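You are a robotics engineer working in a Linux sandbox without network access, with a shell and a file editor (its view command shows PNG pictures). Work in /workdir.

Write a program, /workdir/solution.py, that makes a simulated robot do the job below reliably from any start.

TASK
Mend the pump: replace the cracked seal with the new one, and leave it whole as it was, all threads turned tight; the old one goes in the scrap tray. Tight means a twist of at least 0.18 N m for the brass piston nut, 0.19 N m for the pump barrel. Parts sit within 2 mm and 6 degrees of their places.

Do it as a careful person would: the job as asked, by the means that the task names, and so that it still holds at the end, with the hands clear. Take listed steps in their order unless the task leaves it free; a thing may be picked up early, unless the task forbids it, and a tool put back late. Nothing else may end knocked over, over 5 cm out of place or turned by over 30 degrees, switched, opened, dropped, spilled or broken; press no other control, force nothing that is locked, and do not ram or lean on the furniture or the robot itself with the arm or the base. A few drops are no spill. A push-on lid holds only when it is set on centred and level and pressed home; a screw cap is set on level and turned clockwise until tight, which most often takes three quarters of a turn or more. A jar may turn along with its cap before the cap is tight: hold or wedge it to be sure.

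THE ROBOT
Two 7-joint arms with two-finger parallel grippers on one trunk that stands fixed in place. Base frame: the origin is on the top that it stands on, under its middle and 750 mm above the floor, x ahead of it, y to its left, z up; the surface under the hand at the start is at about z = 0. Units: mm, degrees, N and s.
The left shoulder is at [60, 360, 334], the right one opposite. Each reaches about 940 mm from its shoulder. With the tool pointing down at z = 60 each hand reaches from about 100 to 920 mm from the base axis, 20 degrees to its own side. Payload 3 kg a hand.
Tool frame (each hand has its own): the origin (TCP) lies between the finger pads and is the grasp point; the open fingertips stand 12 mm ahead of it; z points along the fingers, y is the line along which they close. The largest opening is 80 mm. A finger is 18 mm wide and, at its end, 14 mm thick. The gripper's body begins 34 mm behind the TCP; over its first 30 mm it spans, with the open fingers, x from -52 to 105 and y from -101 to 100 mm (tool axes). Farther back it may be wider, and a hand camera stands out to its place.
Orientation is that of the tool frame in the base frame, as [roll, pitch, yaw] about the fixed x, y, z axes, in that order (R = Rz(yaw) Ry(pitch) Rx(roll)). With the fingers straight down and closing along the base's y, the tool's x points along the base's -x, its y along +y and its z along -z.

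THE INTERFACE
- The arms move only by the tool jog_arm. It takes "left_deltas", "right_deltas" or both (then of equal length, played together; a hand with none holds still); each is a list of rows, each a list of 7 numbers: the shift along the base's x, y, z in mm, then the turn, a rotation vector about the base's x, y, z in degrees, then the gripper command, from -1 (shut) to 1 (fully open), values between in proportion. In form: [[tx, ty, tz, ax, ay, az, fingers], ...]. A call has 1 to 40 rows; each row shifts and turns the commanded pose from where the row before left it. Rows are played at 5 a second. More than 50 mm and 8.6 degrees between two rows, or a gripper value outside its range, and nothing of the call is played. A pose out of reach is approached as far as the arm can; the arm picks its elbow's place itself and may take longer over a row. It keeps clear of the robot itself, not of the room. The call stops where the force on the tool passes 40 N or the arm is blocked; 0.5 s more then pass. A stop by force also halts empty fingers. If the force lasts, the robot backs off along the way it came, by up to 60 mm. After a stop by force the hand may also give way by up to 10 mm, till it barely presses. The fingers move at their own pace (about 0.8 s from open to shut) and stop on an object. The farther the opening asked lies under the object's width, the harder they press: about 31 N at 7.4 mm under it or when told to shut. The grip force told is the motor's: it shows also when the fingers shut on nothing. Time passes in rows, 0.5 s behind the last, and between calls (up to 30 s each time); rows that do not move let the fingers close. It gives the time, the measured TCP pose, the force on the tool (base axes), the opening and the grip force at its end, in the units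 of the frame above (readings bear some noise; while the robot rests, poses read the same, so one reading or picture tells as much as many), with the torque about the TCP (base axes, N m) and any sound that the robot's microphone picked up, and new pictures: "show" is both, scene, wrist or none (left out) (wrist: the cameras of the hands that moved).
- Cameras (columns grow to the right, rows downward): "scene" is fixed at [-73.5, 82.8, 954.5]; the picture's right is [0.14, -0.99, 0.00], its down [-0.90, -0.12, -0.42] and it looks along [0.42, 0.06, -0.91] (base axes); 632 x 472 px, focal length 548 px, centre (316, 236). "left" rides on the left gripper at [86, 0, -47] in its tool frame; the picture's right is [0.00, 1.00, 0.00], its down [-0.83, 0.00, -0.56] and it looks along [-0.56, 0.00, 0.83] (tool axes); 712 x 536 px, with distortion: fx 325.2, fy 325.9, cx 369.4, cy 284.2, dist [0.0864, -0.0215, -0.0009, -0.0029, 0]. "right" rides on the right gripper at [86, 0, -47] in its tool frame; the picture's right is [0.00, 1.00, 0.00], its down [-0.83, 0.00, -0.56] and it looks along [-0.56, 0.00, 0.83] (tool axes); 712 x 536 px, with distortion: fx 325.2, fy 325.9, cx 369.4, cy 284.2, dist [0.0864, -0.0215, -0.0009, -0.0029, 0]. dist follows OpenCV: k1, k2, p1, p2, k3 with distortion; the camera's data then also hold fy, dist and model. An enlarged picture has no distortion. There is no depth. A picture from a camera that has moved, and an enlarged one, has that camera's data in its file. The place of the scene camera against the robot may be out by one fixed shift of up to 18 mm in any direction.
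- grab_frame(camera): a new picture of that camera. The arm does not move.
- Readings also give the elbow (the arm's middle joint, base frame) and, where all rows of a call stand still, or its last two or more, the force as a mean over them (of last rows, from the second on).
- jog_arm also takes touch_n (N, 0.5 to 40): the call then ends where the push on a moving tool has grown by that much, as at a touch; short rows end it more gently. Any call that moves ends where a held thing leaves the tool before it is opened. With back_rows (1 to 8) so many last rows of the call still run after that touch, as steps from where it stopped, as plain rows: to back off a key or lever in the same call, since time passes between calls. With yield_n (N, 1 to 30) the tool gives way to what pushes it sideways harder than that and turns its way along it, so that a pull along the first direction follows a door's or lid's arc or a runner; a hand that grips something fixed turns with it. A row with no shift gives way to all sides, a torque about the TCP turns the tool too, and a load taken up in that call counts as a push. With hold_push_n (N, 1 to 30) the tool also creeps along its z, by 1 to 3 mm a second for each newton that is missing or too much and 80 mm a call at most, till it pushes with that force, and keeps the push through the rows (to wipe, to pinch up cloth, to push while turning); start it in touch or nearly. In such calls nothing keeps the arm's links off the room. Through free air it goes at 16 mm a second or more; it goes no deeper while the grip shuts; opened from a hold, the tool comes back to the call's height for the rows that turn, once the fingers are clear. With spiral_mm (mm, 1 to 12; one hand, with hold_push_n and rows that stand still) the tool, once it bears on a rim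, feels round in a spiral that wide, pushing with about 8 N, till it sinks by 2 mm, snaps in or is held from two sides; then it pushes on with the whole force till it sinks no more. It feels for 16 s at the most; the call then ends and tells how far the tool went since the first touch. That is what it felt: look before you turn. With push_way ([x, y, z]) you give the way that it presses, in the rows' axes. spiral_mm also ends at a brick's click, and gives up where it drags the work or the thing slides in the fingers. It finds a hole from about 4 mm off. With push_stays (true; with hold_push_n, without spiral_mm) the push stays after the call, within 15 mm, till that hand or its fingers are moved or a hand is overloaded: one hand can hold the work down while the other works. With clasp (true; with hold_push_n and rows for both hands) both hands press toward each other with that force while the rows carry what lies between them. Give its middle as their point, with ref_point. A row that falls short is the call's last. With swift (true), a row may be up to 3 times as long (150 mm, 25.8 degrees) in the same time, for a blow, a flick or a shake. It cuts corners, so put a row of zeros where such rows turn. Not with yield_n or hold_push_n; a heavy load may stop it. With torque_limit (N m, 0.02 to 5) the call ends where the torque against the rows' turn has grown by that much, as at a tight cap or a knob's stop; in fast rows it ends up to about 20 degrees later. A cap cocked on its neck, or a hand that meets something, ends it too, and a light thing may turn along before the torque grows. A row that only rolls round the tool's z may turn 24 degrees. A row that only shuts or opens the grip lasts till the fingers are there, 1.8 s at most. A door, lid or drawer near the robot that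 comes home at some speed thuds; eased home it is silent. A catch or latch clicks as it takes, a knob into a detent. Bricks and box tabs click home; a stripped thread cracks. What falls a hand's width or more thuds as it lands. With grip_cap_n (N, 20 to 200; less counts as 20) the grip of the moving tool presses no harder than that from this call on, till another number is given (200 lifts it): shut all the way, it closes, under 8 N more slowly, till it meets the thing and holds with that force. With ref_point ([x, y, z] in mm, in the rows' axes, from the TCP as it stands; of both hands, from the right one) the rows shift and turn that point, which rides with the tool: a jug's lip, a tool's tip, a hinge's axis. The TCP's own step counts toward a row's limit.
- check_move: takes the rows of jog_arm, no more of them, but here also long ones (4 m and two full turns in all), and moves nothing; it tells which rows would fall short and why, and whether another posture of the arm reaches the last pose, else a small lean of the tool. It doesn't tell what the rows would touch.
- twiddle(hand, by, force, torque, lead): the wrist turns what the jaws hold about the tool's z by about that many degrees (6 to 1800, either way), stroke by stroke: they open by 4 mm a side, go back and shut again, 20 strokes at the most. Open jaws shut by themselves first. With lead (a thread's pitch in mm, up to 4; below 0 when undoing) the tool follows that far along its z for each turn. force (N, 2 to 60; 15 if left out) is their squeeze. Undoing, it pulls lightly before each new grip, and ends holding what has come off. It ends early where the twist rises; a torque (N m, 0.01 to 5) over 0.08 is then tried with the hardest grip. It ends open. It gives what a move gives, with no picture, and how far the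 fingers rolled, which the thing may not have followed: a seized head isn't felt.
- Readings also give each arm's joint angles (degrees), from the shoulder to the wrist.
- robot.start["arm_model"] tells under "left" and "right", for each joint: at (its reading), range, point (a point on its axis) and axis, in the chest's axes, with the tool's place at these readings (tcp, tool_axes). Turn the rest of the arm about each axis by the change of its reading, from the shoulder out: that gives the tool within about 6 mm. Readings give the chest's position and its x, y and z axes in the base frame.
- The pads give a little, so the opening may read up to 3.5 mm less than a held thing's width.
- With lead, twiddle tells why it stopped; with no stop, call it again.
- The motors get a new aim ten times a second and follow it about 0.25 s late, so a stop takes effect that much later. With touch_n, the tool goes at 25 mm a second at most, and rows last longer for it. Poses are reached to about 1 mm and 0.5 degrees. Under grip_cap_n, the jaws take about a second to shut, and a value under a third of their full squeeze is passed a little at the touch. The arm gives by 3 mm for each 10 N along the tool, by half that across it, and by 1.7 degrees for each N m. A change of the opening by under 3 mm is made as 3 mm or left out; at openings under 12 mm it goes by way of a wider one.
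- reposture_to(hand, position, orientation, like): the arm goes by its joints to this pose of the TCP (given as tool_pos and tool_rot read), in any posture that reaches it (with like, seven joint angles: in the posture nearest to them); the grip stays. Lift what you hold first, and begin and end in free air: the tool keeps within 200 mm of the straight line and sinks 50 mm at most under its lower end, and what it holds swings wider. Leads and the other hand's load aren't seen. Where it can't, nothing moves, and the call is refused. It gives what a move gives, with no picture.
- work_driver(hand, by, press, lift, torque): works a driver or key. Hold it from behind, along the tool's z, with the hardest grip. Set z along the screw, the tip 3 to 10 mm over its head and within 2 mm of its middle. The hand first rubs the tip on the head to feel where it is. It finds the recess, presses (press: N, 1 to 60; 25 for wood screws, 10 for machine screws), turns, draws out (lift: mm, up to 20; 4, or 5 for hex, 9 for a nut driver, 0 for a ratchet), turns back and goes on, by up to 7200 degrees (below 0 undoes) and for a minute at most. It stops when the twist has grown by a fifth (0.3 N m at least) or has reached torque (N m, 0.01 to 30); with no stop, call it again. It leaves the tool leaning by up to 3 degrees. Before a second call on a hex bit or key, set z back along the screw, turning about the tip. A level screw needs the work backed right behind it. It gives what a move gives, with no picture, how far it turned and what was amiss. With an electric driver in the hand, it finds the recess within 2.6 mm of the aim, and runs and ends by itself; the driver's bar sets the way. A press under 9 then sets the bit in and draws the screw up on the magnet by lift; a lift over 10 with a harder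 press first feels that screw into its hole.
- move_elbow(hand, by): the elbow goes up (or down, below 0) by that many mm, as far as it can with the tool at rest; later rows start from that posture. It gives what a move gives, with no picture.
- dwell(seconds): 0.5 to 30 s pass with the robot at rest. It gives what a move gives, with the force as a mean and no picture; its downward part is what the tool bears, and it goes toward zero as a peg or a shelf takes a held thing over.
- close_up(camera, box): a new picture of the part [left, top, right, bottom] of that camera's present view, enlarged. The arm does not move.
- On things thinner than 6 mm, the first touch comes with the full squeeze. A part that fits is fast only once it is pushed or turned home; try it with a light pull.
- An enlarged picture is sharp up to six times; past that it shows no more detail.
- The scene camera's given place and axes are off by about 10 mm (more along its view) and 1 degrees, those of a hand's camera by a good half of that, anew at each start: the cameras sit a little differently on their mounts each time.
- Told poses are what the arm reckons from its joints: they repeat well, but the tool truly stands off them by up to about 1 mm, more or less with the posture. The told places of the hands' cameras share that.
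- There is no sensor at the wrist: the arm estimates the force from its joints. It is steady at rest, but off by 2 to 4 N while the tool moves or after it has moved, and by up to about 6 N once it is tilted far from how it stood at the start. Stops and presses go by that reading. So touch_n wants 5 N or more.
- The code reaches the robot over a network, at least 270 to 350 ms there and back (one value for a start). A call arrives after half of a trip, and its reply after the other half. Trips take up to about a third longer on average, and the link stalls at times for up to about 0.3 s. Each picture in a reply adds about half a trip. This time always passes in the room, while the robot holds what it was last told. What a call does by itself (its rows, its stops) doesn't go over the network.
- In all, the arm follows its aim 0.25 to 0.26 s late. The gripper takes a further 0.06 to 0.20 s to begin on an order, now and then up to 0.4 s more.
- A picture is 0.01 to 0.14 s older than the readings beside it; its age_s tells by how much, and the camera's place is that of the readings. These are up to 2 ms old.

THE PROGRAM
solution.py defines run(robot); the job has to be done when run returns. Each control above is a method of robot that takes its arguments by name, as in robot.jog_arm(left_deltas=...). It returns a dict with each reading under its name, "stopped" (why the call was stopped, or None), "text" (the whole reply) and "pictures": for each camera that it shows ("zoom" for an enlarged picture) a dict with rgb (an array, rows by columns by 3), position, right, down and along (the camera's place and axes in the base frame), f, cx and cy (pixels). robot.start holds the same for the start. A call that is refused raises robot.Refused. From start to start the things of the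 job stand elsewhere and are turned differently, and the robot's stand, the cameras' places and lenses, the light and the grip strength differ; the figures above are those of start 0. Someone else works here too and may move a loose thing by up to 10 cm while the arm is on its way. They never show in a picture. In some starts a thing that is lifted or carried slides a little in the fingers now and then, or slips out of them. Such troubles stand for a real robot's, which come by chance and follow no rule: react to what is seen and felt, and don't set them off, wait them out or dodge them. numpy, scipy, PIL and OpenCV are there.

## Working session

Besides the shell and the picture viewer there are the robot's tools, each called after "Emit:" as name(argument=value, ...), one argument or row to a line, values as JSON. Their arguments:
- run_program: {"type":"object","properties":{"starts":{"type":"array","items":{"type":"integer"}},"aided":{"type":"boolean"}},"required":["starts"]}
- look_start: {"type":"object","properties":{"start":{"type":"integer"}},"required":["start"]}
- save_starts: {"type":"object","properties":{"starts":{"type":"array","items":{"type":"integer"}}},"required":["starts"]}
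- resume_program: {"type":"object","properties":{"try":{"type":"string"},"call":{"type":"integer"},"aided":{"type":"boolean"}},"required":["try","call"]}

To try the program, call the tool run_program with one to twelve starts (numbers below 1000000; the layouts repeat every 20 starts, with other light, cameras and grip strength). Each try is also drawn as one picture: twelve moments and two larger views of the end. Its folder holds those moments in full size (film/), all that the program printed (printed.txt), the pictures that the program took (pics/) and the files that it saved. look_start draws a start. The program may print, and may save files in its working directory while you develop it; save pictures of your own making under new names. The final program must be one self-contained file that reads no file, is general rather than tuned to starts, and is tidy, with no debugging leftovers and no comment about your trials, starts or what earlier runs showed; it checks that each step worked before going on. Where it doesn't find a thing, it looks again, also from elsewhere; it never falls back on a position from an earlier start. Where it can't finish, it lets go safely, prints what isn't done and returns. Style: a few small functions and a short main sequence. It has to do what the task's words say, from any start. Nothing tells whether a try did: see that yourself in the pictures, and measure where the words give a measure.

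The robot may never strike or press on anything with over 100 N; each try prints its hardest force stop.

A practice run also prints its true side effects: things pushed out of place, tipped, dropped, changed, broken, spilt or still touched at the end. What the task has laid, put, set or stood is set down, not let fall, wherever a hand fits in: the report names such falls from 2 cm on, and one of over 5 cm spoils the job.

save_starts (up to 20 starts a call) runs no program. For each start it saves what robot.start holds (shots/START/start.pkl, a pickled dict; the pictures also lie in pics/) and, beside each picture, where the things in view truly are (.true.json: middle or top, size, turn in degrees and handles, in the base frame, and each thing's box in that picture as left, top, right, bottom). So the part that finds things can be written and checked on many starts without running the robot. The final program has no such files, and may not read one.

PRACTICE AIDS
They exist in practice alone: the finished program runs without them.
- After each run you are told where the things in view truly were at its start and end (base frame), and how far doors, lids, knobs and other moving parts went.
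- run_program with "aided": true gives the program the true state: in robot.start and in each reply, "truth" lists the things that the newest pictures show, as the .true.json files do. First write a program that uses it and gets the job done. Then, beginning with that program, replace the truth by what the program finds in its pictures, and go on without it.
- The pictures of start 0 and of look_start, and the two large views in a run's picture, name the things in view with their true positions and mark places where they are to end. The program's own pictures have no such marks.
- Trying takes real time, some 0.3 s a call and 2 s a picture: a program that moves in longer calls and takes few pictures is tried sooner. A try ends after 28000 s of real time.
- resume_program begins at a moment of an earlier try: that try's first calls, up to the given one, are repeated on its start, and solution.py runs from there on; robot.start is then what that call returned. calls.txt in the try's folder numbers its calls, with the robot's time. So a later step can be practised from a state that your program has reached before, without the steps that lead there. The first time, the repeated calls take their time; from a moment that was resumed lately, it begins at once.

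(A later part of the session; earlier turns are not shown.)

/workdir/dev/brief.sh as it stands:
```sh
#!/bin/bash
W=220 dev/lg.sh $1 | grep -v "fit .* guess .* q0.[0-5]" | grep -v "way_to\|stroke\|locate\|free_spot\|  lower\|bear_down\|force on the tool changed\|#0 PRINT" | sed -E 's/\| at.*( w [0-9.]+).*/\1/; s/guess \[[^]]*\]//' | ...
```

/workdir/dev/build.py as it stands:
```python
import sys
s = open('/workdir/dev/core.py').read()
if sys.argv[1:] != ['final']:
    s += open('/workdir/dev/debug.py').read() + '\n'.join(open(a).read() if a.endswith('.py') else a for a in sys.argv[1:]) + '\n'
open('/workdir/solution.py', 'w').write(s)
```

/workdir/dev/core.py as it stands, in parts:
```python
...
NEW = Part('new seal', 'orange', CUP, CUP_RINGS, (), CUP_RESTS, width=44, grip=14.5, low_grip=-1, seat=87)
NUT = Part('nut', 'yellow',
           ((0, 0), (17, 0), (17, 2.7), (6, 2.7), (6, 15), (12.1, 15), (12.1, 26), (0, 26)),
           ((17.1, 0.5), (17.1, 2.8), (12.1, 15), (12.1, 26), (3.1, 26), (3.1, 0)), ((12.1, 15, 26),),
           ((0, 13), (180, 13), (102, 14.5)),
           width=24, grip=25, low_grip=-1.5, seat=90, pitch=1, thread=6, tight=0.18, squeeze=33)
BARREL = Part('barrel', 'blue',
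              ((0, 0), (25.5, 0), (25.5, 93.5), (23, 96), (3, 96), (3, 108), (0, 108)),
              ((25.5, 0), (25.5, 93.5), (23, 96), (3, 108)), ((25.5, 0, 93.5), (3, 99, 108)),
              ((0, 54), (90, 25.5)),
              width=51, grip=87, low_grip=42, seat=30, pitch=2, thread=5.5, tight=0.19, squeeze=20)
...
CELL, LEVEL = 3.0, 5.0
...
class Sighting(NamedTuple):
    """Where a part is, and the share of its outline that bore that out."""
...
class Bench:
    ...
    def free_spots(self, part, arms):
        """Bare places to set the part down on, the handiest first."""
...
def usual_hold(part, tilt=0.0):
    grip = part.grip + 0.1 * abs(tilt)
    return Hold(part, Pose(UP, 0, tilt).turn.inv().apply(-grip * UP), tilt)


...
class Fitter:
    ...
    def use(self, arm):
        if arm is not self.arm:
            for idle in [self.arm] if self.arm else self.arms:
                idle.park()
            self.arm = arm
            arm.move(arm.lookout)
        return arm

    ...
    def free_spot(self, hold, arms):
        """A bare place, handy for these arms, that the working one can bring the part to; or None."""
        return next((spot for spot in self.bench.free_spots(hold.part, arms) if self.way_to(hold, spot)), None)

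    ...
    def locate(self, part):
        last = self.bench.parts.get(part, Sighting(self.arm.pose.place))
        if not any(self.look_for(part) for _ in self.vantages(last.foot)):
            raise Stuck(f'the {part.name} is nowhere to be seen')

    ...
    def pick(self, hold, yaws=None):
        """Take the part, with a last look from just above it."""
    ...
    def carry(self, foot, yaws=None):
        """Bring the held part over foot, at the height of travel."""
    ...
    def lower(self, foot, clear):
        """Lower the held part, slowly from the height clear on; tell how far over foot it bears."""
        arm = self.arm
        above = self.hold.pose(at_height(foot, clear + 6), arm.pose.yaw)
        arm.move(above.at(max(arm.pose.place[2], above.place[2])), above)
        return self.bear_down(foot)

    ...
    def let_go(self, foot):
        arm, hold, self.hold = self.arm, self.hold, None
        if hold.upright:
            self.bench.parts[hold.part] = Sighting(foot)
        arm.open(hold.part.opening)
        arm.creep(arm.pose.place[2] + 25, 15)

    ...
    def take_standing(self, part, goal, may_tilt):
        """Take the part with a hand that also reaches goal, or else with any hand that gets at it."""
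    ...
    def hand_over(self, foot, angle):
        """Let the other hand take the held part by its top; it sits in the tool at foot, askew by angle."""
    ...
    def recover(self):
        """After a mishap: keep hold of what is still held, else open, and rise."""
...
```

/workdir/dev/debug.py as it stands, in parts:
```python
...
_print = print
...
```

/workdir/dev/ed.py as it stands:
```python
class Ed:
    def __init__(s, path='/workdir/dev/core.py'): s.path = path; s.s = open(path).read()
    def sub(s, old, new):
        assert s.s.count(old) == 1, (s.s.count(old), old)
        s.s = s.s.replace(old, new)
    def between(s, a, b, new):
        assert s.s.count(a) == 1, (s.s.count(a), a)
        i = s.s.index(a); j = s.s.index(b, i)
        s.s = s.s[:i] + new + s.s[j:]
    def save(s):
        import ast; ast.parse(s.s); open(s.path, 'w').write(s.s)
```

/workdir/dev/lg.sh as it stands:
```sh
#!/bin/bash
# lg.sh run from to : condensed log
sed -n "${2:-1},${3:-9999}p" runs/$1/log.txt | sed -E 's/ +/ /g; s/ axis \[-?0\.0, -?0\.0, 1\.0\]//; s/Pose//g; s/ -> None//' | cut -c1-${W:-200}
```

```bash
cd /workdir && W=230 dev/lg.sh 034_start102 | cut -c1-200; grep -E "reposture|parked" runs/034_start102/log.txt | cut -c1-250
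```

```text
 0.0 #0 PRINT Done: find the pump, the tray and the new seal
 0.0 #0 PRINT Done: take off the barrel
 0.0 #0 PRINT Done: take off the nut
 0.0 #0 ==== STEP 3 scrap (cracked seal)
 0.0 #0 locate (cracked seal)
 396.8 #3 fit cracked seal guess [105.1 9.4 87. ] Seen([105. 9.8 87.7] q0.79) err [ 0. -0.2 0.7] tilt 0 yaw -90.0
 396.8 #3 take (cracked seal [ 61.4 -181.9 4. ])
 396.8 #3 take_standing (cracked seal [ 61.4 -181.9 4. ] True)
 396.8 #4 way_to (Hold(cracked seal [ 0. 0. 14.5] 0.0) [104.7 10. 87.7]) -> way3 to ([104.7 10. 102.2] 255 0) | at ([105.2 9.6 169.9] 255 -0) w 48.1 0.0 q [ 53 -14 33 160 15 33 -182] F [ 0.2 -0.2 0.8]
 396.8 #48 checks failed: {'joint at its end ( is at the shoulder': 2, "the arm would meet the robot's body": 6, 'joint at its end ( is at the shoulder': 36}
 396.8 #48 way_to (Hold(cracked seal [ 0. 0. 14.5] 0.0) [ 61.4 -181.9 4. ]) | at ([105.2 9.6 169.9] 255 -0) w 48.1 0.0 q [ 53 -14 33 160 15 33 -182] F [ 0.2 -0.2 0.8]
 423.8 #50 reposture [ -4 -48 -20 148 -15 79 -105] [331.3, -519.5, 400.5] 
 425.4 #51 reposture [ 16 -56 -34 147 -27 85 -92] [331.4, -519.3, 401.0] 
 426.9 #52 reposture [ 33 -68 -42 145 -38 95 -79] [331.7, -518.6, 401.0] 
 426.9 #52 parked right [ 331.7 -518.6 401. ] [ 33 -68 -42 145 -38 95 -79] [-135. -554.1 510. ]
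 429.5 #57 checks failed: {"the arm would meet the robot's body": 3}
 429.5 #57 way_to (Hold(cracked seal [ 0. 0. 14.5] 0.0) [105.4 9.8 87.7]) -> way3 to ([105.4 9.8 102.2] -112 0) | at ([289.4 199.8 399.5] -90 0) w 79.9 0.0 q [ 61 -56 -19 152 -16 83 -38] F [-1.3 0.5 1
 429.5 #58 way_to (Hold(cracked seal [ 0. 0. 14.5] 0.0) [ 61.4 -181.9 4. ]) -> way3 to ([ 61.4 -181.9 18.5] -93 0) | at ([289.4 199.8 399.5] -90 0) w 79.9 0.0 q [ 61 -56 -19 152 -16 83 -38] F [-1.3 0.
 429.5 #58 pick (Hold(cracked seal [ 0. 0. 14.5] 0.0))
 429.5 #62 checks failed: {"the arm would meet the robot's body": 3}
 429.5 #62 way_to (Hold(cracked seal [ 0. 0. 14.5] 0.0) [105.4 9.8 87.7] None) -> way3 to ([105.4 9.8 102.2] -112 0) | at ([289.4 199.8 399.5] -90 0) w 79.9 0.0 q [ 61 -56 -19 152 -16 83 -38] F [-1.3 
 438.3 #65 fit cracked seal guess [105. 9.8 87.7] Seen([105.7 10.4 87.7] q0.72) err [0.7 0.4 0.7] tilt 0 yaw -90.0
 443.3 #67 lift (Hold(cracked seal [ 0. 0. 14.5] 0.0))
 447.7 #73 checks failed: {"the arm would meet the robot's body": 3}
 447.7 #73 way_to (Hold(cracked seal [ 0. 0. 14.5] 0.0) [ 61.4 -181.9 4. ]) -> way5 to ([ 61.4 -181.9 18.5] -93 0) | at ([105.3 10. 122.5] -112 0) w 44.3 29.9 q [ 87 -6 -4 165 -1 22 -29] F [-0.2 0.5 1
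 447.7 #77 checks failed: {"the arm would meet the robot's body": 3}
 447.7 #77 way_to (Hold(cracked seal [ 0. 0. 14.5] 0.0) [ 61.4 -181.9 4. ] None) -> way5 to ([ 61.4 -181.9 18.5] -93 0) | at ([105.3 10. 122.5] -112 0) w 44.3 29.9 q [ 87 -6 -4 165 -1 22 -29] F [-0.2 
 454.6 #79 fit cracked seal guess [ 62.3 -182.4 135.5] Seen([ 62.4 -183.1 135.3] axis [-0.0, 0.02, 1.0] q0.75) err [ 0.4 -1. 0.3] tilt 0 yaw -71.0
 454.6 #79 check_hold () | at ([ 62.3 -182.3 150. ] -93 -0) w 44.3 30.4 q [ 98 15 -8 129 4 36 -5] F [ 0.5 -0.1 2.3]
 454.6 #80 look_for_tray () -> True | at ([ 62.3 -182.3 150. ] -93 -0) w 44.3 30.4 q [ 98 15 -8 129 4 36 -5] F [ 0.5 -0.1 2.3]
 454.6 #80 set_down ([ 62.4 -187.1 4. ])
 454.6 #81 way_to (Hold(cracked seal [-0.7 0. 14.7] 0.0) [ 62.4 -187.1 4. ] None) -> way3 to ([ 62.4 -186.4 18.7] -93 0) | at ([ 62.3 -182.3 150. ] -93 -0) w 44.3 30.4 q [ 98 15 -8 129 4 36 -5] F [ 0.
 458.0 #83 fit cracked seal guess [ 62.3 -187.3 135.1] Seen([ 62.8 -186.8 135.2] axis [-0.0, 0.01, 1.0] q0.77) err [ 0.8 -0.7 0.2] tilt 0 yaw -71.0
 458.0 #83 check_hold () | at ([ 62.3 -186.5 149.8] -93 -0) w 44.3 29.5 q [ 98 16 -8 128 4 36 -5] F [-1.1 -0.1 1.4]
 458.0 #83 lower ([ 62.4 -187.1 4. ] 10.00)
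 463.8 #86 :: stopped in row 5 (left hand): the force on the tool changed [ 62.3 -187.7 19.2] [-2.4 1.2 2.8] [-0.13, -0.31, -0.02] [ 96 34 -5 125 8 22 -8]
 463.8 #86 bear_down ([ 62.4 -187.1 4. ]) -> 0.60 | at ([ 62.3 -187.7 19.2] -93 0) w 44.3 30.2 q [ 96 34 -5 125 8 22 -8] F [-2.4 1.2 2.8]
 463.8 #86 lower -> 0.60 | at ([ 62.3 -187.7 19.2] -93 0) w 44.3 30.2 q [ 96 34 -5 125 8 22 -8] F [-2.4 1.2 2.8]
 463.8 #86 let_go ([ 62.4 -187.1 4. ])
 468.1 #88 locate (cracked seal)
 470.6 #91 fit cracked seal guess [ 62.4 -187.1 4. ] Seen([ 63.2 -187.3 4. ] q0.91) err [ 0.2 -0.3 0. ] tilt 0 yaw -71.0
 470.6 #92 look_for_tray () -> True | at ([ 62.5 -186.8 169.7] -106 -0) w 58.1 0.0 q [ 94 13 -5 128 2 39 -17] F [-0.5 -1.6 2.3]
 470.6 #92 PRINT Done: lay the cracked seal in the tray
 470.6 #92 ==== STEP 4 put_on (new seal)
 470.6 #92 PRINT Done: put on the new seal
 470.6 #92 ==== STEP 5 put_on (nut)
 470.6 #92 PRINT Done: screw on the nut
 470.6 #92 ==== STEP 6 put_on (barrel)
 470.6 #92 PRINT Done: screw on the barrel
 470.6 #92 ==== STEP 7 stand_back ()
 470.6 #92 recover ()
 482.6 #96 parked left [329.7 520.4 399.4] [ 40 -74 -44 144 -43 101 -74] [-123. 590.9 476.1]
 423.8 #50       reposture [  -4  -48  -20  148  -15   79 -105] [331.3, -519.5, 400.5] 
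 425.4 #51       reposture [ 16 -56 -34 147 -27  85 -92] [331.4, -519.3, 401.0] 
 426.9 #52       reposture [ 33 -68 -42 145 -38  95 -79] [331.7, -518.6, 401.0] 
 426.9 #52    parked right [ 331.7 -518.6  401. ] [ 33 -68 -42 145 -38  95 -79] [-135.  -554.1  510. ]
 482.6 #96  parked left [329.7 520.4 399.4] [ 40 -74 -44 144 -43 101 -74] [-123.   590.9  476.1]
```

```bash
cd /workdir && dev/brief.sh 030_start114 | grep -vE "fit |check_hold|lower|let_go" | cut -c1-200 | head -70; cat tmp/hook_flip.py
```

```text
 0.0 #0 ==== STEP 0 survey ()
 0.0 #0 calibrate (left)
 35.5 #15 calibrate (right)
 62.0 #27 look_for_tray () -> True  w 80.0
 62.0 #30 feel_axis ()
 62.0 #30 take_stand (barrel)
 91.2 #58 take_stand -> (-257.67 -5.67)  w 65.0
 110.9 #64 fix [(array([ 0.5, -9.5, -13.9, -0.2, 0.1, 0.1]), array([154.9, -39.9, 30. ])), (array([ 0. , 3.7, 7.4, -0. , 0. , 0. ]), array([154.5, -39.9, 30. ]))] main left
 110.9 #64 PRINT Done: find the pump, the tray and the new seal
 110.9 #64 ==== STEP 1 take_off (barrel)
 113.0 #67 unscrew (barrel)
 113.0 #67 take_stand (barrel)
 130.5 #93 take_stand -> (-257.66 -5.66)  w 64.7
 176.1 #107 lift (Hold(barrel [ 0. 0. 83.1] 0.0))
 183.6 #110 set_down ([228. 159. 0.])
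 197.6 #118 PRINT Done: take off the barrel
 197.6 #118 ==== STEP 2 take_off (nut)
 206.2 #127 checks failed: {"the arm would meet the robot's body": 6}
 206.2 #127 unscrew (nut)
 206.2 #127 take_stand (nut)
 224.7 #153 take_stand -> (-257.66 -5.66)  w 47.6
 305.3 #179 lift (Hold(nut [ 0. 0. 19.1] 0.0))
 308.5 #182 set_down ([246. 42. 0.])
 324.2 #190 PRINT Done: take off the nut
 324.2 #190 ==== STEP 3 scrap (cracked seal)
 327.0 #193 take (cracked seal [ 224.8 -225.8 4. ])
 327.0 #193 take_standing (cracked seal [ 224.8 -225.8 4. ])
 327.0 #195 pick (Hold(cracked seal [ 0. 0. 14.5] 0.0))
 337.5 #201 lift (Hold(cracked seal [ 0. 0. 14.5] 0.0))
 344.9 #208 look_for_tray () -> True  w 44.1
 344.9 #208 set_down ([ 224.9 -229.7 4. ])
 360.0 #220 look_for_tray () -> True  w 59.1
 360.0 #220 PRINT Done: lay the cracked seal in the tray
 360.0 #220 ==== STEP 4 put_on (new seal)
 383.5 #279 checks failed: {'the arm would meet the other arm': 56}
 383.5 #279 take (new seal [154.5 -39.9 87. ])
 383.5 #279 take_standing (new seal [154.5 -39.9 87. ])
 383.5 #311 checks failed: {"the arm would meet the robot's body": 4, 'the arm would meet the other arm': 28}
 400.2 #365 checks failed: {"the arm would meet the robot's body": 28, 'joint at its end ( is at the shoulder': 24}
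 400.2 #417 checks failed: {"the arm would meet the robot's body": 28, 'joint at its end ( is at the shoulder': 24}
 439.2 #451 checks failed: {"the arm would meet the robot's body": 10, 'the arm would meet the other arm': 22}
 439.2 #483 checks failed: {"the arm would meet the robot's body": 20, 'the arm would meet the other arm': 12}
 439.2 #507 checks failed: {"the arm would meet the robot's body": 20, 'the arm would meet the other arm': 4}
def _invert(f, part, goal):
    """test set-up: pick the part, pass it to the other hand end for end, and set it down upside down"""
    f.locate(part); f.take_standing(part, f.bench.parts[part].foot)
    f.hand_over(f.hold.foot * 0 + (0, 0, -part.low_grip), 180)
    spot = f.free_spot(f.hold, f.arms) if goal is None else goal
    f.hold = f.hold._replace(upright=False, foot=f.hold.foot + (0, 0, 2))
    f.carry(spot); f.lower(spot, spot[2] + 8); f.let_go(spot); f.bench.parts[part] = Sighting(spot)
def HOOK(f, n):
    if n == 4:
        _invert(f, NEW, None)
    if n == 5:
        _invert(f, NUT, f.bench.tray.mean(0) * 0.6 + 0.4 * f.bench.tray[0] if TRAY else None)
```

```bash
cd /workdir && W=230 dev/lg.sh 030_start114 | awk '/STEP 4/{f=1} /STEP 5/{f=0} f' | cut -c1-215; grep -n "fell short\|out of reach" runs/030_start114/log.txt | cut -c1-250
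```

```text
 360.0 #220 ==== STEP 4 put_on (new seal)
 360.0 #220 locate (new seal)
 383.5 #279 checks failed: {'the arm would meet the other arm': 56}
 383.5 #279 fit new seal guess [ 21. -214. 0.] Seen([ 25.7 -208.3 0. ] q0.95) err [4.7 4.7 0. ] tilt 0 yaw 24.0
 383.5 #279 take (new seal [154.5 -39.9 87. ])
 383.5 #279 take_standing (new seal [154.5 -39.9 87. ])
 383.5 #311 checks failed: {"the arm would meet the robot's body": 4, 'the arm would meet the other arm': 28}
 383.5 #311 way_to (Hold(new seal [ 0. 0. 14.5] 0.0) [ 25.7 -208.3 0. ]) | at ([338.5 165. 399.8] -129 -0) w 59.1 0.1 q [ 7 -44 22 145 16 77 -109] F [0.1 1.6 0.6]
 400.2 #365 checks failed: {"the arm would meet the robot's body": 28, 'joint at its end ( is at the shoulder': 24}
 400.2 #365 way_to (Hold(new seal [ 0. 0. 14.5] 0.0) [ 25.7 -208.3 0. ]) | at ([ 290. -198.9 399.6] 90 0) w 80.0 0.0 q [ 60 -55 -18 152 -15 83 -39] F [ 1.9 -0.6 -0.1]
 400.2 #417 checks failed: {"the arm would meet the robot's body": 28, 'joint at its end ( is at the shoulder': 24}
 400.2 #417 way_to (Hold(new seal [ 0. 0. 14.5] 0.0) [ 25.7 -208.3 0. ]) | at ([ 290. -198.9 399.6] 90 0) w 80.0 0.0 q [ 60 -55 -18 152 -15 83 -39] F [ 1.9 -0.6 -0.1]
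 439.2 #451 checks failed: {"the arm would meet the robot's body": 10, 'the arm would meet the other arm': 22}
 439.2 #451 way_to (Hold(new seal [ 0. 0. 14.5] 0.0) [ 25.7 -208.3 0. ]) | at ([290.1 200.5 400.4] -90 0) w 59.1 0.1 q [ -4 -60 27 151 23 87 -80] F [-1.8 1.1 1. ]
 439.2 #483 checks failed: {"the arm would meet the robot's body": 20, 'the arm would meet the other arm': 12}
 439.2 #483 way_to (Hold(new seal [-5.6 0. 15.5] 20.0) [ 25.7 -208.3 0. ]) | at ([290.1 200.5 400.4] -90 0) w 59.1 0.1 q [ -4 -60 27 151 23 87 -80] F [-1.8 1.1 1. ]
 439.2 #507 checks failed: {"the arm would meet the robot's body": 20, 'the arm would meet the other arm': 4}
 439.2 #507 way_to (Hold(new seal [-10.3 0. 14.7] 35.0) [ 25.7 -208.3 0. ]) | at ([290.1 200.5 400.4] -90 0) w 59.1 0.1 q [ -4 -60 27 151 23 87 -80] F [-1.8 1.1 1. ]
 439.2 #511 checks failed: {"the arm would meet the robot's body": 4}
 439.2 #511 way_to (Hold(new seal [-13.4 0. 13.4] 45.0) [ 25.7 -208.3 0. ]) | at ([290.1 200.5 400.4] -90 0) w 59.1 0.1 q [ -4 -60 27 151 23 87 -80] F [-1.8 1.1 1. ]
 474.9 #565 checks failed: {"the arm would meet the robot's body": 30, 'joint at its end ( is at the shoulder': 22}
 474.9 #565 way_to (Hold(new seal [-5.6 0. 15.5] 20.0) [ 25.7 -208.3 0. ]) | at ([ 289.1 -200. 400.2] 90 0) w 80.0 0.1 q [ 59 -55 -17 152 -14 83 -40] F [ 1.1 -2.3 -0.9]
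 474.9 #579 checks failed: {"the arm would meet the robot's body": 11, 'joint at its end ( is at the shoulder': 2}
 474.9 #579 way_to (Hold(new seal [-10.3 0. 14.7] 35.0) [ 25.7 -208.3 0. ]) -> way5 to ([ 25.7 -208.3 18. ] 80 35) | at ([ 289.1 -200. 400.2] 90 0) w 80.0 0.1 q [ 59 -55 -17 152 -14 83 -40] F [ 1.1 -2.3 -0.9]
 474.9 #579 pick (Hold(new seal [-10.3 0. 14.7] 35.0))
 474.9 #593 checks failed: {"the arm would meet the robot's body": 11, 'joint at its end ( is at the shoulder': 2}
 474.9 #593 way_to (Hold(new seal [-10.3 0. 14.7] 35.0) [ 25.7 -208.3 0. ] None) -> way5 to ([ 25.7 -208.3 18. ] 80 35) | at ([ 289.1 -200. 400.2] 90 0) w 80.0 0.1 q [ 59 -55 -17 152 -14 83 -40] F [ 1.1 -2.3 -0.9]
 509.1 #596 fit new seal guess [ 25.7 -208.3 0. ] Seen([ 20.8 -212.7 0.5] q0.94) err [-0.2 0.3 0.5] tilt 0 yaw 24.0
 514.1 #598 lift (Hold(new seal [-10.3 0. 14.7] 35.0))
 517.8 #600 free_spot (Hold(new seal [-10.3 0. 14.7] 35.0) (left right))
 517.8 #600 way_to (Hold(new seal [-10.3 0. 14.7] 35.0) [261. -63. 0.]) | at ([ 20.9 -212.3 31. ] 80 35) w 43.4 32.3 q [ 24 -73 110 167 83 96 -40] F [ 0.5 -1.1 -1.6]
 517.8 #600 way_to (Hold(new seal [-10.3 0. 14.7] 35.0) [ 255. -105. 0.]) | at ([ 20.9 -212.3 31. ] 80 35) w 43.4 32.3 q [ 24 -73 110 167 83 96 -40] F [ 0.5 -1.1 -1.6]
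 517.8 #600 way_to (Hold(new seal [-10.3 0. 14.7] 35.0) [261. -21. 0.]) | at ([ 20.9 -212.3 31. ] 80 35) w 43.4 32.3 q [ 24 -73 110 167 83 96 -40] F [ 0.5 -1.1 -1.6]
 517.8 #626 checks failed: {"the arm would meet the robot's body": 26}
 517.8 #626 way_to (Hold(new seal [-10.3 0. 14.7] 35.0) [393. 222. 0.]) | at ([ 20.9 -212.3 31. ] 80 35) w 43.4 32.3 q [ 24 -73 110 167 83 96 -40] F [ 0.5 -1.1 -1.6]
 517.8 #648 checks failed: {"the arm would meet the robot's body": 20, 'the arm would meet the other arm': 2}
 517.8 #648 way_to (Hold(new seal [-10.3 0. 14.7] 35.0) [330. 222. 0.]) | at ([ 20.9 -212.3 31. ] 80 35) w 43.4 32.3 q [ 24 -73 110 167 83 96 -40] F [ 0.5 -1.1 -1.6]
 517.8 #656 checks failed: {"the arm would meet the robot's body": 7}
 517.8 #656 way_to (Hold(new seal [-10.3 0. 14.7] 35.0) [363. 249. 0.]) -> way5 to ([363. 249. 18.] 171 35) | at ([ 20.9 -212.3 31. ] 80 35) w 43.4 32.3 q [ 24 -73 110 167 83 96 -40] F [ 0.5 -1.1 -1.6]
 517.8 #656 free_spot -> [363. 249. 0.] | at ([ 20.9 -212.3 31. ] 80 35) w 43.4 32.3 q [ 24 -73 110 167 83 96 -40] F [ 0.5 -1.1 -1.6]
 517.8 #656 set_down ([363. 249. 0.])
 517.8 #664 checks failed: {"the arm would meet the robot's body": 7}
 517.8 #664 way_to (Hold(new seal [-10.3 0. 14.7] 35.0) [363. 249. 0.] None) -> way5 to ([363. 249. 18.] 171 35) | at ([ 20.9 -212.3 31. ] 80 35) w 43.4 32.3 q [ 24 -73 110 167 83 96 -40] F [ 0.5 -1.1 -1.6]
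 546.3 #666 fit new seal guess [362.6 249.8 132. ] Seen([363.7 249.5 130.6] axis [-0.01, -0.01, 1.0] q0.87) err [-0.4 0.4 0.6] tilt 1 yaw 115.0
 546.3 #666 check_hold () | at ([362.5 249.7 150. ] 170 35) w 43.4 31.9 q [-64 -51 126 103 7 38 -99] F [ 1.8 -1.2 0.3]
 546.3 #666 lower ([363. 249. 0.] 6.00)
 551.9 #669 bear_down ([363. 249. 0.]) -> -0.30 | at ([362.2 250. 19.1] 171 35) w 43.4 31.8 q [-79 -58 144 98 -9 30 -83] F [ 1.4 -2.2 4.6]
 551.9 #669 lower -> -0.30 | at ([362.2 250. 19.1] 171 35) w 43.4 31.8 q [-79 -58 144 98 -9 30 -83] F [ 1.4 -2.2 4.6]
 551.9 #669 let_go ([363. 249. 0.])
 556.4 #671 take_standing (new seal [154.5 -39.9 87. ])
 565.4 #674 way_to (Hold(new seal [ 0. 0. 14.5] 0.0) [363. 249. 0.]) -> way3 to ([363. 249. 14.5] -114 0) | at ([289.9 199.9 399.9] -90 0) w 59.1 0.0 q [ -4 -60 27 151 23 87 -81] F [-1.5 1.4 -0.4]
 565.4 #675 way_to (Hold(new seal [ 0. 0. 14.5] 0.0) [154.5 -39.9 87. ]) -> way3 to ([154.5 -39.9 101.5] -93 0) | at ([289.9 199.9 399.9] -90 0) w 59.1 0.0 q [ -4 -60 27 151 23 87 -81] F [-1.5 1.4 -0.4]
 565.4 #675 pick (Hold(new seal [ 0. 0. 14.5] 0.0))
 565.4 #676 way_to (Hold(new seal [ 0. 0. 14.5] 0.0) [363. 249. 0.] None) -> way3 to ([363. 249. 14.5] -114 0) | at ([289.9 199.9 399.9] -90 0) w 59.1 0.0 q [ -4 -60 27 151 23 87 -81] F [-1.5 1.4 -0.4]
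 571.5 #679 fit new seal guess [363. 249. 0.] Seen([363.1 248.3 -0.6] q0.95) err [ 0.1 -0.7 -0.6] tilt 0 yaw 115.0
 576.4 #681 lift (Hold(new seal [ 0. 0. 14.5] 0.0))
 579.9 #684 way_to (Hold(new seal [ 0. 0. 14.5] 0.0) [154.5 -39.9 87. ]) -> way3 to ([154.5 -39.9 101.5] -2 0) | at ([362.8 248.5 25.4] -114 -0) w 44.0 32.1 q [ 1 16 7 162 -52 2 -55] F [-1.7 -0.2 -1.1]
 579.9 #685 way_to (Hold(new seal [ 0. 0. 14.5] 0.0) [154.9 -39.9 87. ] None) -> way3 to ([154.9 -39.9 101.5] -2 0) | at ([362.8 248.5 25.4] -114 -0) w 44.0 32.1 q [ 1 16 7 162 -52 2 -55] F [-1.7 -0.2 -1.1]
 586.4 #687 fit new seal guess [154.6 -38.9 135. ] Seen([154.7 -40.1 134.7] q0.91) err [ 0.8 -1.1 -0.3] tilt 0 yaw -133.0
 586.4 #687 check_hold () | at ([154.6 -39. 149.5] -2 -0) w 44.0 31.1 q [ -4 -23 87 152 40 37 46] F [-0.3 1.7 -1.3]
 586.4 #687 lower ([154.9 -39.9 87. ] 103)
 592.3 #690 :: stopped in row 5 (left hand): the force on the tool changed [155.1 -40.1 101.3] [-1.8 0.8 0.6] [0.15, -0.4, 0.24] [-25 -22 110 151 46 29 42]
 592.3 #690 bear_down ([154.9 -39.9 87. ]) -> -0.54 | at ([155.1 -40.1 101.3] -2 -0) w 44.0 31.8 q [-25 -22 110 151 46 29 42] F [-1.8 0.8 0.6]
 592.3 #690 lower -> -0.54 | at ([155.1 -40.1 101.3] -2 -0) w 44.0 31.8 q [-25 -22 110 151 46 29 42] F [-1.8 0.8 0.6]
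 592.3 #690 let_go ([154.9 -39.9 87. ])
 596.3 #692 locate (new seal)
 598.4 #695 fit new seal guess [154.9 -39.9 87. ] Seen([154.7 -40.6 86.6] q0.83) err [-0.3 -0.6 -0.4] tilt 0 yaw -133.0
 598.4 #695 PRINT Done: put on the new seal
252: 781.2 #819     >> left hand out of reach, approached as far as the arm can: row 14 (row 14: the arm would meet the robot's body; short by 14.0 mm and 7.0 degrees)
253: 781.2 #819  PRINT Once more: the arm fell short
```

```bash
cd /workdir && python3 - <<'E'
import sys; sys.path.insert(0,'dev')
from ed import Ed
e=Ed()
e.sub("0, 0].max() + 2 * CELL","0, 0].max(initial=0) + 2 * CELL")
e.save()
E
cat > tmp/hook_flip.py <<'E'
def _invert(f, part, goal):
    """test set-up: pick the part, pass it to the other hand end for end, and set it down upside down"""
    f.locate(part); f.take_standing(part, f.bench.parts[part].foot, False)
    f.hand_over(f.hold.foot * 0 + (0, 0, -part.low_grip), 180)
    spot = f.free_spot(f.hold, f.arms) if goal is None else goal
    f.hold = f.hold._replace(upright=False, foot=f.hold.foot + (0, 0, 2))
    f.carry(spot); f.lower(spot, spot[2] + 8); f.let_go(spot); f.bench.parts[part] = Sighting(spot)
def _tip(f, part):
    """test set-up: pick the part with a slanting hand and set it down aslant, so that it tips over"""
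    f.use(f.main); f.locate(part); f.pick(usual_hold(part, 35))
    spot = f.bench.free_spots(part, [f.arm])[0]
    f.hold = f.hold._replace(upright=False, tilt=-10, foot=f.hold.foot)
    spot = f.free_spot(f.hold, [f.arm]) + (0, 0, part.radius * 0.7)
    f.carry(spot); f.lower(spot, spot[2] + 8); f.let_go(spot); f.bench.parts[part] = Sighting(spot)
def HOOK(f, n):
    if n < 4 or f.bench.pump[0] > 160: return
    odd = int(f.arms[0].robot.start['left_tool_pos'][2] * 10) % 2
    try:
        if n == 4 and f.bench.pump[1] > -20: _invert(f, NEW, None)
        if n == 5: _invert(f, NUT, f.bench.tray.mean(0) * 0.6 + 0.4 * f.bench.tray[0] if f.bench.pump[1] > 80 else None)
        if n == 6: _tip(f, BARREL)
    except (Mishap, Stuck) as e:
        _print('set-up failed', n, e); f.recover()
E
python3 dev/build.py tmp/hook_flip.py; awk 'length>120{print FILENAME": "FNR": "length}' dev/core.py
```

```text
(no output)
```

Emit:
run_program(
  starts=[122,132,134,136,120,121,123,124,127,128,130,138],
  aided=true,
)

```text
start 122: the program ran to its end; ended at 1099 s after 728 calls; force stops 0; side effects: none; picture: runs/035_start122/film.png
truly, at the start (base frame, mm): pump barrel middle [105.0, 10.0, 84.0], turned -90.0 degrees; scrap tray top [65.0, -180.0, 4.0], turned -149.0 degrees; pump leaflet middle [367.0, 96.0, 133.0], turned -87.0 degrees
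truly, at the end (base frame, mm): new seal middle [105.0, 10.0, 94.0], turned 145.0 degrees; brass piston nut middle [105.0, 10.0, 103.0], turned -7.0 degrees; pump barrel middle [197.0, 162.0, 26.0], turned -160.0 degrees; cracked seal middle [63.0, -184.0, 11.0], turned -71.0 degrees; scrap tray top [65.0, -180.0, 4.0], turned -149.0 degrees; bell leaflet middle [389.0, -720.0, 133.0], turned -90.0 degrees; cream gear wheel middle [175.0, -585.0, 5.0], turned -90.0 degrees
Once more: the arm fell short
Once more: the new seal is not where it was
Gave up: neither arm gets at the barrel. Not done: screw on the barrel
clock 1099, calls 728, checks 343, step 7

start 132: the program ran to its end; ended at 618 s after 395 calls; force stops 0; side effects: none; picture: runs/035_start132/film.png
truly, at the start (base frame, mm): new seal middle [90.0, 42.0, 7.0], turned -62.0 degrees; pump barrel middle [155.0, 110.0, 84.0], turned -90.0 degrees; scrap tray top [199.0, -47.0, 4.0], turned -105.0 degrees; pump leaflet middle [427.0, 189.0, 133.0], turned -95.0 degrees; scrap tray middle [199.0, -47.0, 13.0], turned -105.0 degrees
truly, at the end (base frame, mm): new seal middle [90.0, 42.0, 7.0], turned -62.0 degrees; brass piston nut middle [188.0, -60.0, 17.0], turned 34.0 degrees; pump barrel middle [339.0, -133.0, 54.0], turned 56.0 degrees; cracked seal middle [216.0, -37.0, 11.0], turned -85.0 degrees; scrap tray top [199.0, -47.0, 4.0], turned -105.0 degrees; bell leaflet middle [439.0, -620.0, 133.0], turned -90.0 degrees; cream gear wheel middle [225.0, -485.0, 5.0], turned -90.0 degrees
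set-up failed 4 the fingers did not get round the part
Gave up: neither arm reaches the new seal. Not done: put on the new seal; screw on the nut; screw on the barrel
clock 618, calls 395, checks 191, step 5

start 134: the program ran to its end; ended at 870 s after 1269 calls; force stops 0; side effects: none; picture: runs/035_start134/film.png
truly, at the start (base frame, mm): new seal middle [21.0, -213.0, 7.0], turned 24.0 degrees; pump barrel middle [155.0, -40.0, 84.0], turned -90.0 degrees; scrap tray top [225.0, -224.0, 4.0], turned -62.0 degrees; pump leaflet middle [425.0, -76.0, 133.0], turned -86.0 degrees; bell leaflet middle [439.0, -770.0, 133.0], turned -90.0 degrees
truly, at the end (base frame, mm): new seal middle [378.0, 222.0, 7.0], turned 72.0 degrees; brass piston nut middle [246.0, 41.0, 13.0], turned 16.0 degrees; pump barrel middle [227.0, 161.0, 54.0], turned 97.0 degrees; cracked seal middle [224.0, -229.0, 11.0], turned -75.0 degrees; scrap tray top [225.0, -224.0, 4.0], turned -62.0 degrees; pump leaflet middle [425.0, -76.0, 133.0], turned -86.0 degrees; bell leaflet middle [439.0, -770.0, 133.0], turned -90.0 degrees; cream gear wheel middle [225.0, -635.0, 5.0], turned -90.0 degrees; red thumb lever middle [140.0, -572.0, 8.0], turned -76.0 degrees
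Once more: the arm fell short
Once more: the arm fell short
Once more: the arm fell short
Once more: the arm fell short
Once more: the arm fell short
Once more: the arm fell short
Once more: the arm fell short
Once more: the arm fell short
Gave up: it failed time and again. Not done: put on the new seal; screw on the nut; screw on the barrel
set-up failed 5 the arm fell short
Once more: the arm fell short
Once more: the arm fell short
Once more: the arm fell short
Once more: the arm fell short
Once more: the arm fell short
Once more: the arm fell short
Once more: the arm fell short
Once more: the arm fell short
The hand is not clear: it failed time and again
clock 870, calls 1269, checks 1021, step 5

start 136: the program ran to its end; ended at 494 s after 263 calls; force stops 4, the hardest at 52 N; side effects: none; picture: runs/035_start136/film.png
truly, at the start (base frame, mm): new seal middle [128.0, -25.0, 7.0], turned 102.0 degrees; pump barrel middle [155.0, 60.0, 84.0], turned -90.0 degrees; pump leaflet middle [416.0, 127.0, 133.0], turned -85.0 degrees
truly, at the end (base frame, mm): new seal middle [128.0, -25.0, 7.0], turned 102.0 degrees; pump barrel middle [179.0, 57.0, 120.0], turned 97.0 degrees; scrap tray top [156.0, -171.0, 4.0], turned -88.0 degrees; bell leaflet middle [439.0, -670.0, 133.0], turned -90.0 degrees; cream gear wheel middle [225.0, -535.0, 5.0], turned -90.0 degrees; red thumb lever middle [140.0, -472.0, 8.0], turned -76.0 degrees
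Once more: stopped in row 4 (right hand): the held thing left the tool; the commanded pose is now the measured one
Once more: stopped in row 8 (right hand): the force on the tool passed its limit at 52 N (the readings are from after the stop); the commanded pose is now the measured one
Once more: stopped in row 5 (right hand): the force on the tool passed its limit at 52 N (the readings are from after the stop); the commanded pose is now the measured one
Once more: stopped in row 8 (right hand): the force on the tool passed its limit at 51 N (the readings are from after the stop); the commanded pose is now the measured one
Once more: stopped in row 5 (right hand): the force on the tool passed its limit at 45 N (the readings are from after the stop); the commanded pose is now the measured one
Gave up: the barrel is nowhere to be seen. Not done: take off the barrel; take off the nut; lay the cracked seal in the tray; put on the new seal; screw on the nut; screw on the barrel
clock 494, calls 263, checks 72, step 2

start 120: the program ran to its end; ended at 683 s after 387 calls; force stops 0; side effects: none; picture: runs/035_start120/film.png
truly, at the start (base frame, mm): new seal middle [239.0, 86.0, 7.0], turned -57.0 degrees; pump barrel middle [305.0, 160.0, 84.0], turned -90.0 degrees; scrap tray top [368.0, -69.0, 4.0], turned -92.0 degrees; pump leaflet middle [540.0, 111.0, 133.0], turned -91.0 degrees; scrap tray middle [368.0, -69.0, 13.0], turned -92.0 degrees
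truly, at the end (base frame, mm): new seal middle [305.0, 160.0, 94.0], turned -60.0 degrees; pump barrel middle [305.0, 160.0, 84.0], turned 92.0 degrees; cracked seal middle [366.0, -70.0, 11.0], turned 67.0 degrees; scrap tray top [368.0, -69.0, 4.0], turned -92.0 degrees; cream gear wheel middle [375.0, -435.0, 5.0], turned -90.0 degrees; bell leaflet middle [589.0, -570.0, 133.0], turned -90.0 degrees; red thumb lever middle [290.0, -372.0, 8.0], turned -76.0 degrees
clock 683, calls 387, checks 147, step 7

start 121: the program ran to its end; ended at 695 s after 392 calls; force stops 0; side effects: none; picture: runs/035_start121/film.png
truly, at the start (base frame, mm): pump barrel middle [355.0, 110.0, 84.0], turned -90.0 degrees; scrap tray top [380.0, -99.0, 4.0], turned -96.0 degrees; pump leaflet middle [563.0, 35.0, 133.0], turned -90.0 degrees; scrap tray middle [380.0, -99.0, 13.0], turned -96.0 degrees
truly, at the end (base frame, mm): new seal middle [355.0, 111.0, 94.0], turned -117.0 degrees; pump barrel middle [355.0, 110.0, 84.0], turned 107.0 degrees; cracked seal middle [385.0, -100.0, 11.0], turned 147.0 degrees; scrap tray top [380.0, -99.0, 4.0], turned -96.0 degrees; red thumb lever middle [340.0, -422.0, 8.0], turned -76.0 degrees; cream gear wheel middle [425.0, -485.0, 5.0], turned -90.0 degrees; bell leaflet middle [639.0, -620.0, 133.0], turned -90.0 degrees
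clock 694, calls 392, checks 147, step 7

start 123: the program ran to its end; ended at 672 s after 391 calls; force stops 0; side effects: none; picture: runs/035_start123/film.png
truly, at the start (base frame, mm): new seal middle [374.0, -23.0, 7.0], turned -109.0 degrees; pump barrel middle [355.0, 110.0, 84.0], turned -90.0 degrees; scrap tray top [246.0, -42.0, 4.0], turned -109.0 degrees; pump leaflet middle [571.0, 182.0, 133.0], turned -88.0 degrees; scrap tray middle [246.0, -42.0, 13.0], turned -109.0 degrees; red thumb lever middle [340.0, -422.0, 8.0], turned -76.0 degrees; cream gear wheel middle [425.0, -485.0, 5.0], turned -90.0 degrees
truly, at the end (base frame, mm): new seal middle [355.0, 111.0, 94.0], turned -111.0 degrees; pump barrel middle [355.0, 110.0, 84.0], turned 55.0 degrees; cracked seal middle [242.0, -44.0, 11.0], turned -88.0 degrees; scrap tray top [246.0, -42.0, 4.0], turned -109.0 degrees; red thumb lever middle [340.0, -422.0, 8.0], turned -76.0 degrees; cream gear wheel middle [425.0, -485.0, 5.0], turned -90.0 degrees; bell leaflet middle [639.0, -620.0, 133.0], turned -90.0 degrees
clock 672, calls 391, checks 147, step 7

start 124: the program ran to its end; ended at 829 s after 443 calls; force stops 0; side effects: none; picture: runs/035_start124/film.png
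truly, at the start (base frame, mm): new seal middle [298.0, 38.0, 7.0], turned 123.0 degrees; pump barrel middle [355.0, 110.0, 84.0], turned -90.0 degrees; scrap tray top [267.0, -96.0, 4.0], turned -74.0 degrees; pump leaflet middle [576.0, 57.0, 133.0], turned -71.0 degrees
truly, at the end (base frame, mm): new seal middle [355.0, 110.0, 94.0], turned 122.0 degrees; pump barrel middle [355.0, 110.0, 84.0], turned 107.0 degrees; cracked seal middle [263.0, -99.0, 11.0], turned -166.0 degrees; scrap tray top [267.0, -96.0, 4.0], turned -75.0 degrees; red thumb lever middle [340.0, -422.0, 8.0], turned -76.0 degrees; cream gear wheel middle [425.0, -485.0, 5.0], turned -90.0 degrees; bell leaflet middle [639.0, -620.0, 133.0], turned -90.0 degrees
Once more: the nut is not where it was
Once more: stopped in row 5 (right hand): the held thing left the tool; the commanded pose is now the measured one
clock 829, calls 443, checks 157, step 7

start 127: the program ran to its end; ended at 878 s after 933 calls; force stops 6, the hardest at 40 N; side effects: none; picture: runs/035_start127/film.png
truly, at the start (base frame, mm): new seal middle [247.0, -23.0, 7.0], turned 61.0 degrees; pump barrel middle [355.0, 110.0, 84.0], turned -90.0 degrees; pump leaflet middle [612.0, 207.0, 133.0], turned -92.0 degrees
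truly, at the end (base frame, mm): new seal middle [247.0, -23.0, 7.0], turned 61.0 degrees; brass piston nut middle [344.0, -14.0, 14.0], turned -166.0 degrees; pump barrel middle [177.0, 105.0, 54.0], turned -2.0 degrees; cracked seal middle [297.0, -87.0, 7.0], turned 11.0 degrees; scrap tray top [418.0, -15.0, 4.0], turned -100.0 degrees; red thumb lever middle [340.0, -422.0, 8.0], turned -76.0 degrees; cream gear wheel middle [425.0, -485.0, 5.0], turned -90.0 degrees; bell leaflet middle [639.0, -620.0, 133.0], turned -90.0 degrees
Once more: the arm fell short
Once more: there is no room to turn the hand
Once more: the arm fell short
Once more: the arm fell short
Once more: there is no room to turn the hand
Once more: there is no room to turn the hand
Once more: stopped in row 13 (right hand): the force on the tool passed its limit at 40 N (the readings are from after the stop); the commanded pose is now the measured one
Once more: stopped in row 5 (right hand): the held thing left the tool; the commanded pose is now the measured one
Once more: something is in the way of the cracked seal
Once more: stopped in row 4 (right hand): the force on the tool passed its limit at 40 N (the readings are from after the stop); the commanded pose is now the measured one
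Once more: stopped in row 4 (right hand): the force on the tool passed its limit at 40 N (the readings are from after the stop); the commanded pose is now the measured one
Once more: stopped in row 4 (right hand): the force on the tool passed its limit at 40 N (the readings are from after the stop); the commanded pose is now the measured one
Once more: something is in the way of the cracked seal
Once more: stopped in row 4 (right hand): the force on the tool passed its limit at 40 N (the readings are from after the stop); the commanded pose is now the measured one
Once more: something is in the way of the cracked seal
Once more: stopped in row 4 (right hand): the force on the tool passed its limit at 40 N (the readings are from after the stop); the commanded pose is now the measured one
Gave up: it failed time and again. Not done: lay the cracked seal in the tray; put on the new seal; screw on the nut; screw on the barrel
clock 878, calls 933, checks 625, step 4

start 128: the program ran to its end; ended at 659 s after 387 calls; force stops 0; side effects: none; picture: runs/035_start128/film.png
truly, at the start (base frame, mm): new seal middle [329.0, 36.0, 7.0], turned -71.0 degrees; pump barrel middle [355.0, 110.0, 84.0], turned -90.0 degrees; scrap tray top [395.0, -101.0, 4.0], turned -86.0 degrees; pump leaflet middle [610.0, 215.0, 133.0], turned -97.0 degrees; scrap tray middle [395.0, -101.0, 13.0], turned -86.0 degrees
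truly, at the end (base frame, mm): new seal middle [355.0, 110.0, 94.0], turned -69.0 degrees; pump barrel middle [355.0, 110.0, 84.0], turned 107.0 degrees; cracked seal middle [394.0, -106.0, 11.0], turned -111.0 degrees; scrap tray top [395.0, -101.0, 4.0], turned -86.0 degrees; cream gear wheel middle [425.0, -485.0, 5.0], turned -90.0 degrees; red thumb lever middle [340.0, -422.0, 8.0], turned -76.0 degrees; bell leaflet middle [639.0, -620.0, 133.0], turned -90.0 degrees
clock 658, calls 387, checks 147, step 7

start 130: the program ran to its end; ended at 654 s after 389 calls; force stops 0; side effects: none; picture: runs/035_start130/film.png
truly, at the start (base frame, mm): new seal middle [308.0, -23.0, 7.0], turned -107.0 degrees; pump barrel middle [305.0, 60.0, 84.0], turned -90.0 degrees; scrap tray top [326.0, -157.0, 4.0], turned -58.0 degrees; pump leaflet middle [591.0, 161.0, 133.0], turned -88.0 degrees; scrap tray middle [326.0, -157.0, 13.0], turned -58.0 degrees
truly, at the end (base frame, mm): pump barrel middle [305.0, 60.0, 84.0], turned 109.0 degrees; cracked seal middle [322.0, -157.0, 11.0], turned -73.0 degrees; scrap tray top [326.0, -157.0, 4.0], turned -58.0 degrees; cream gear wheel middle [375.0, -535.0, 5.0], turned -90.0 degrees; red thumb lever middle [290.0, -472.0, 8.0], turned -76.0 degrees; bell leaflet middle [589.0, -670.0, 133.0], turned -90.0 degrees
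clock 654, calls 389, checks 147, step 7

start 138: the program ran to its end; ended at 684 s after 388 calls; force stops 0; side effects: none; picture: runs/035_start138/film.png
truly, at the start (base frame, mm): new seal middle [221.0, -55.0, 7.0], turned 178.0 degrees; pump barrel middle [355.0, 110.0, 84.0], turned -90.0 degrees; scrap tray top [397.0, -99.0, 4.0], turned -93.0 degrees; pump leaflet middle [610.0, 50.0, 133.0], turned -81.0 degrees; scrap tray middle [397.0, -99.0, 13.0], turned -93.0 degrees
truly, at the end (base frame, mm): new seal middle [355.0, 110.0, 94.0], turned 173.0 degrees; pump barrel middle [355.0, 110.0, 84.0], turned 94.0 degrees; cracked seal middle [394.0, -93.0, 11.0], turned -57.0 degrees; scrap tray top [397.0, -99.0, 4.0], turned -93.0 degrees; red thumb lever middle [340.0, -422.0, 8.0], turned -76.0 degrees; cream gear wheel middle [425.0, -485.0, 5.0], turned -90.0 degrees; bell leaflet middle [639.0, -620.0, 133.0], turned -90.0 degrees
clock 684, calls 388, checks 147, step 7
```

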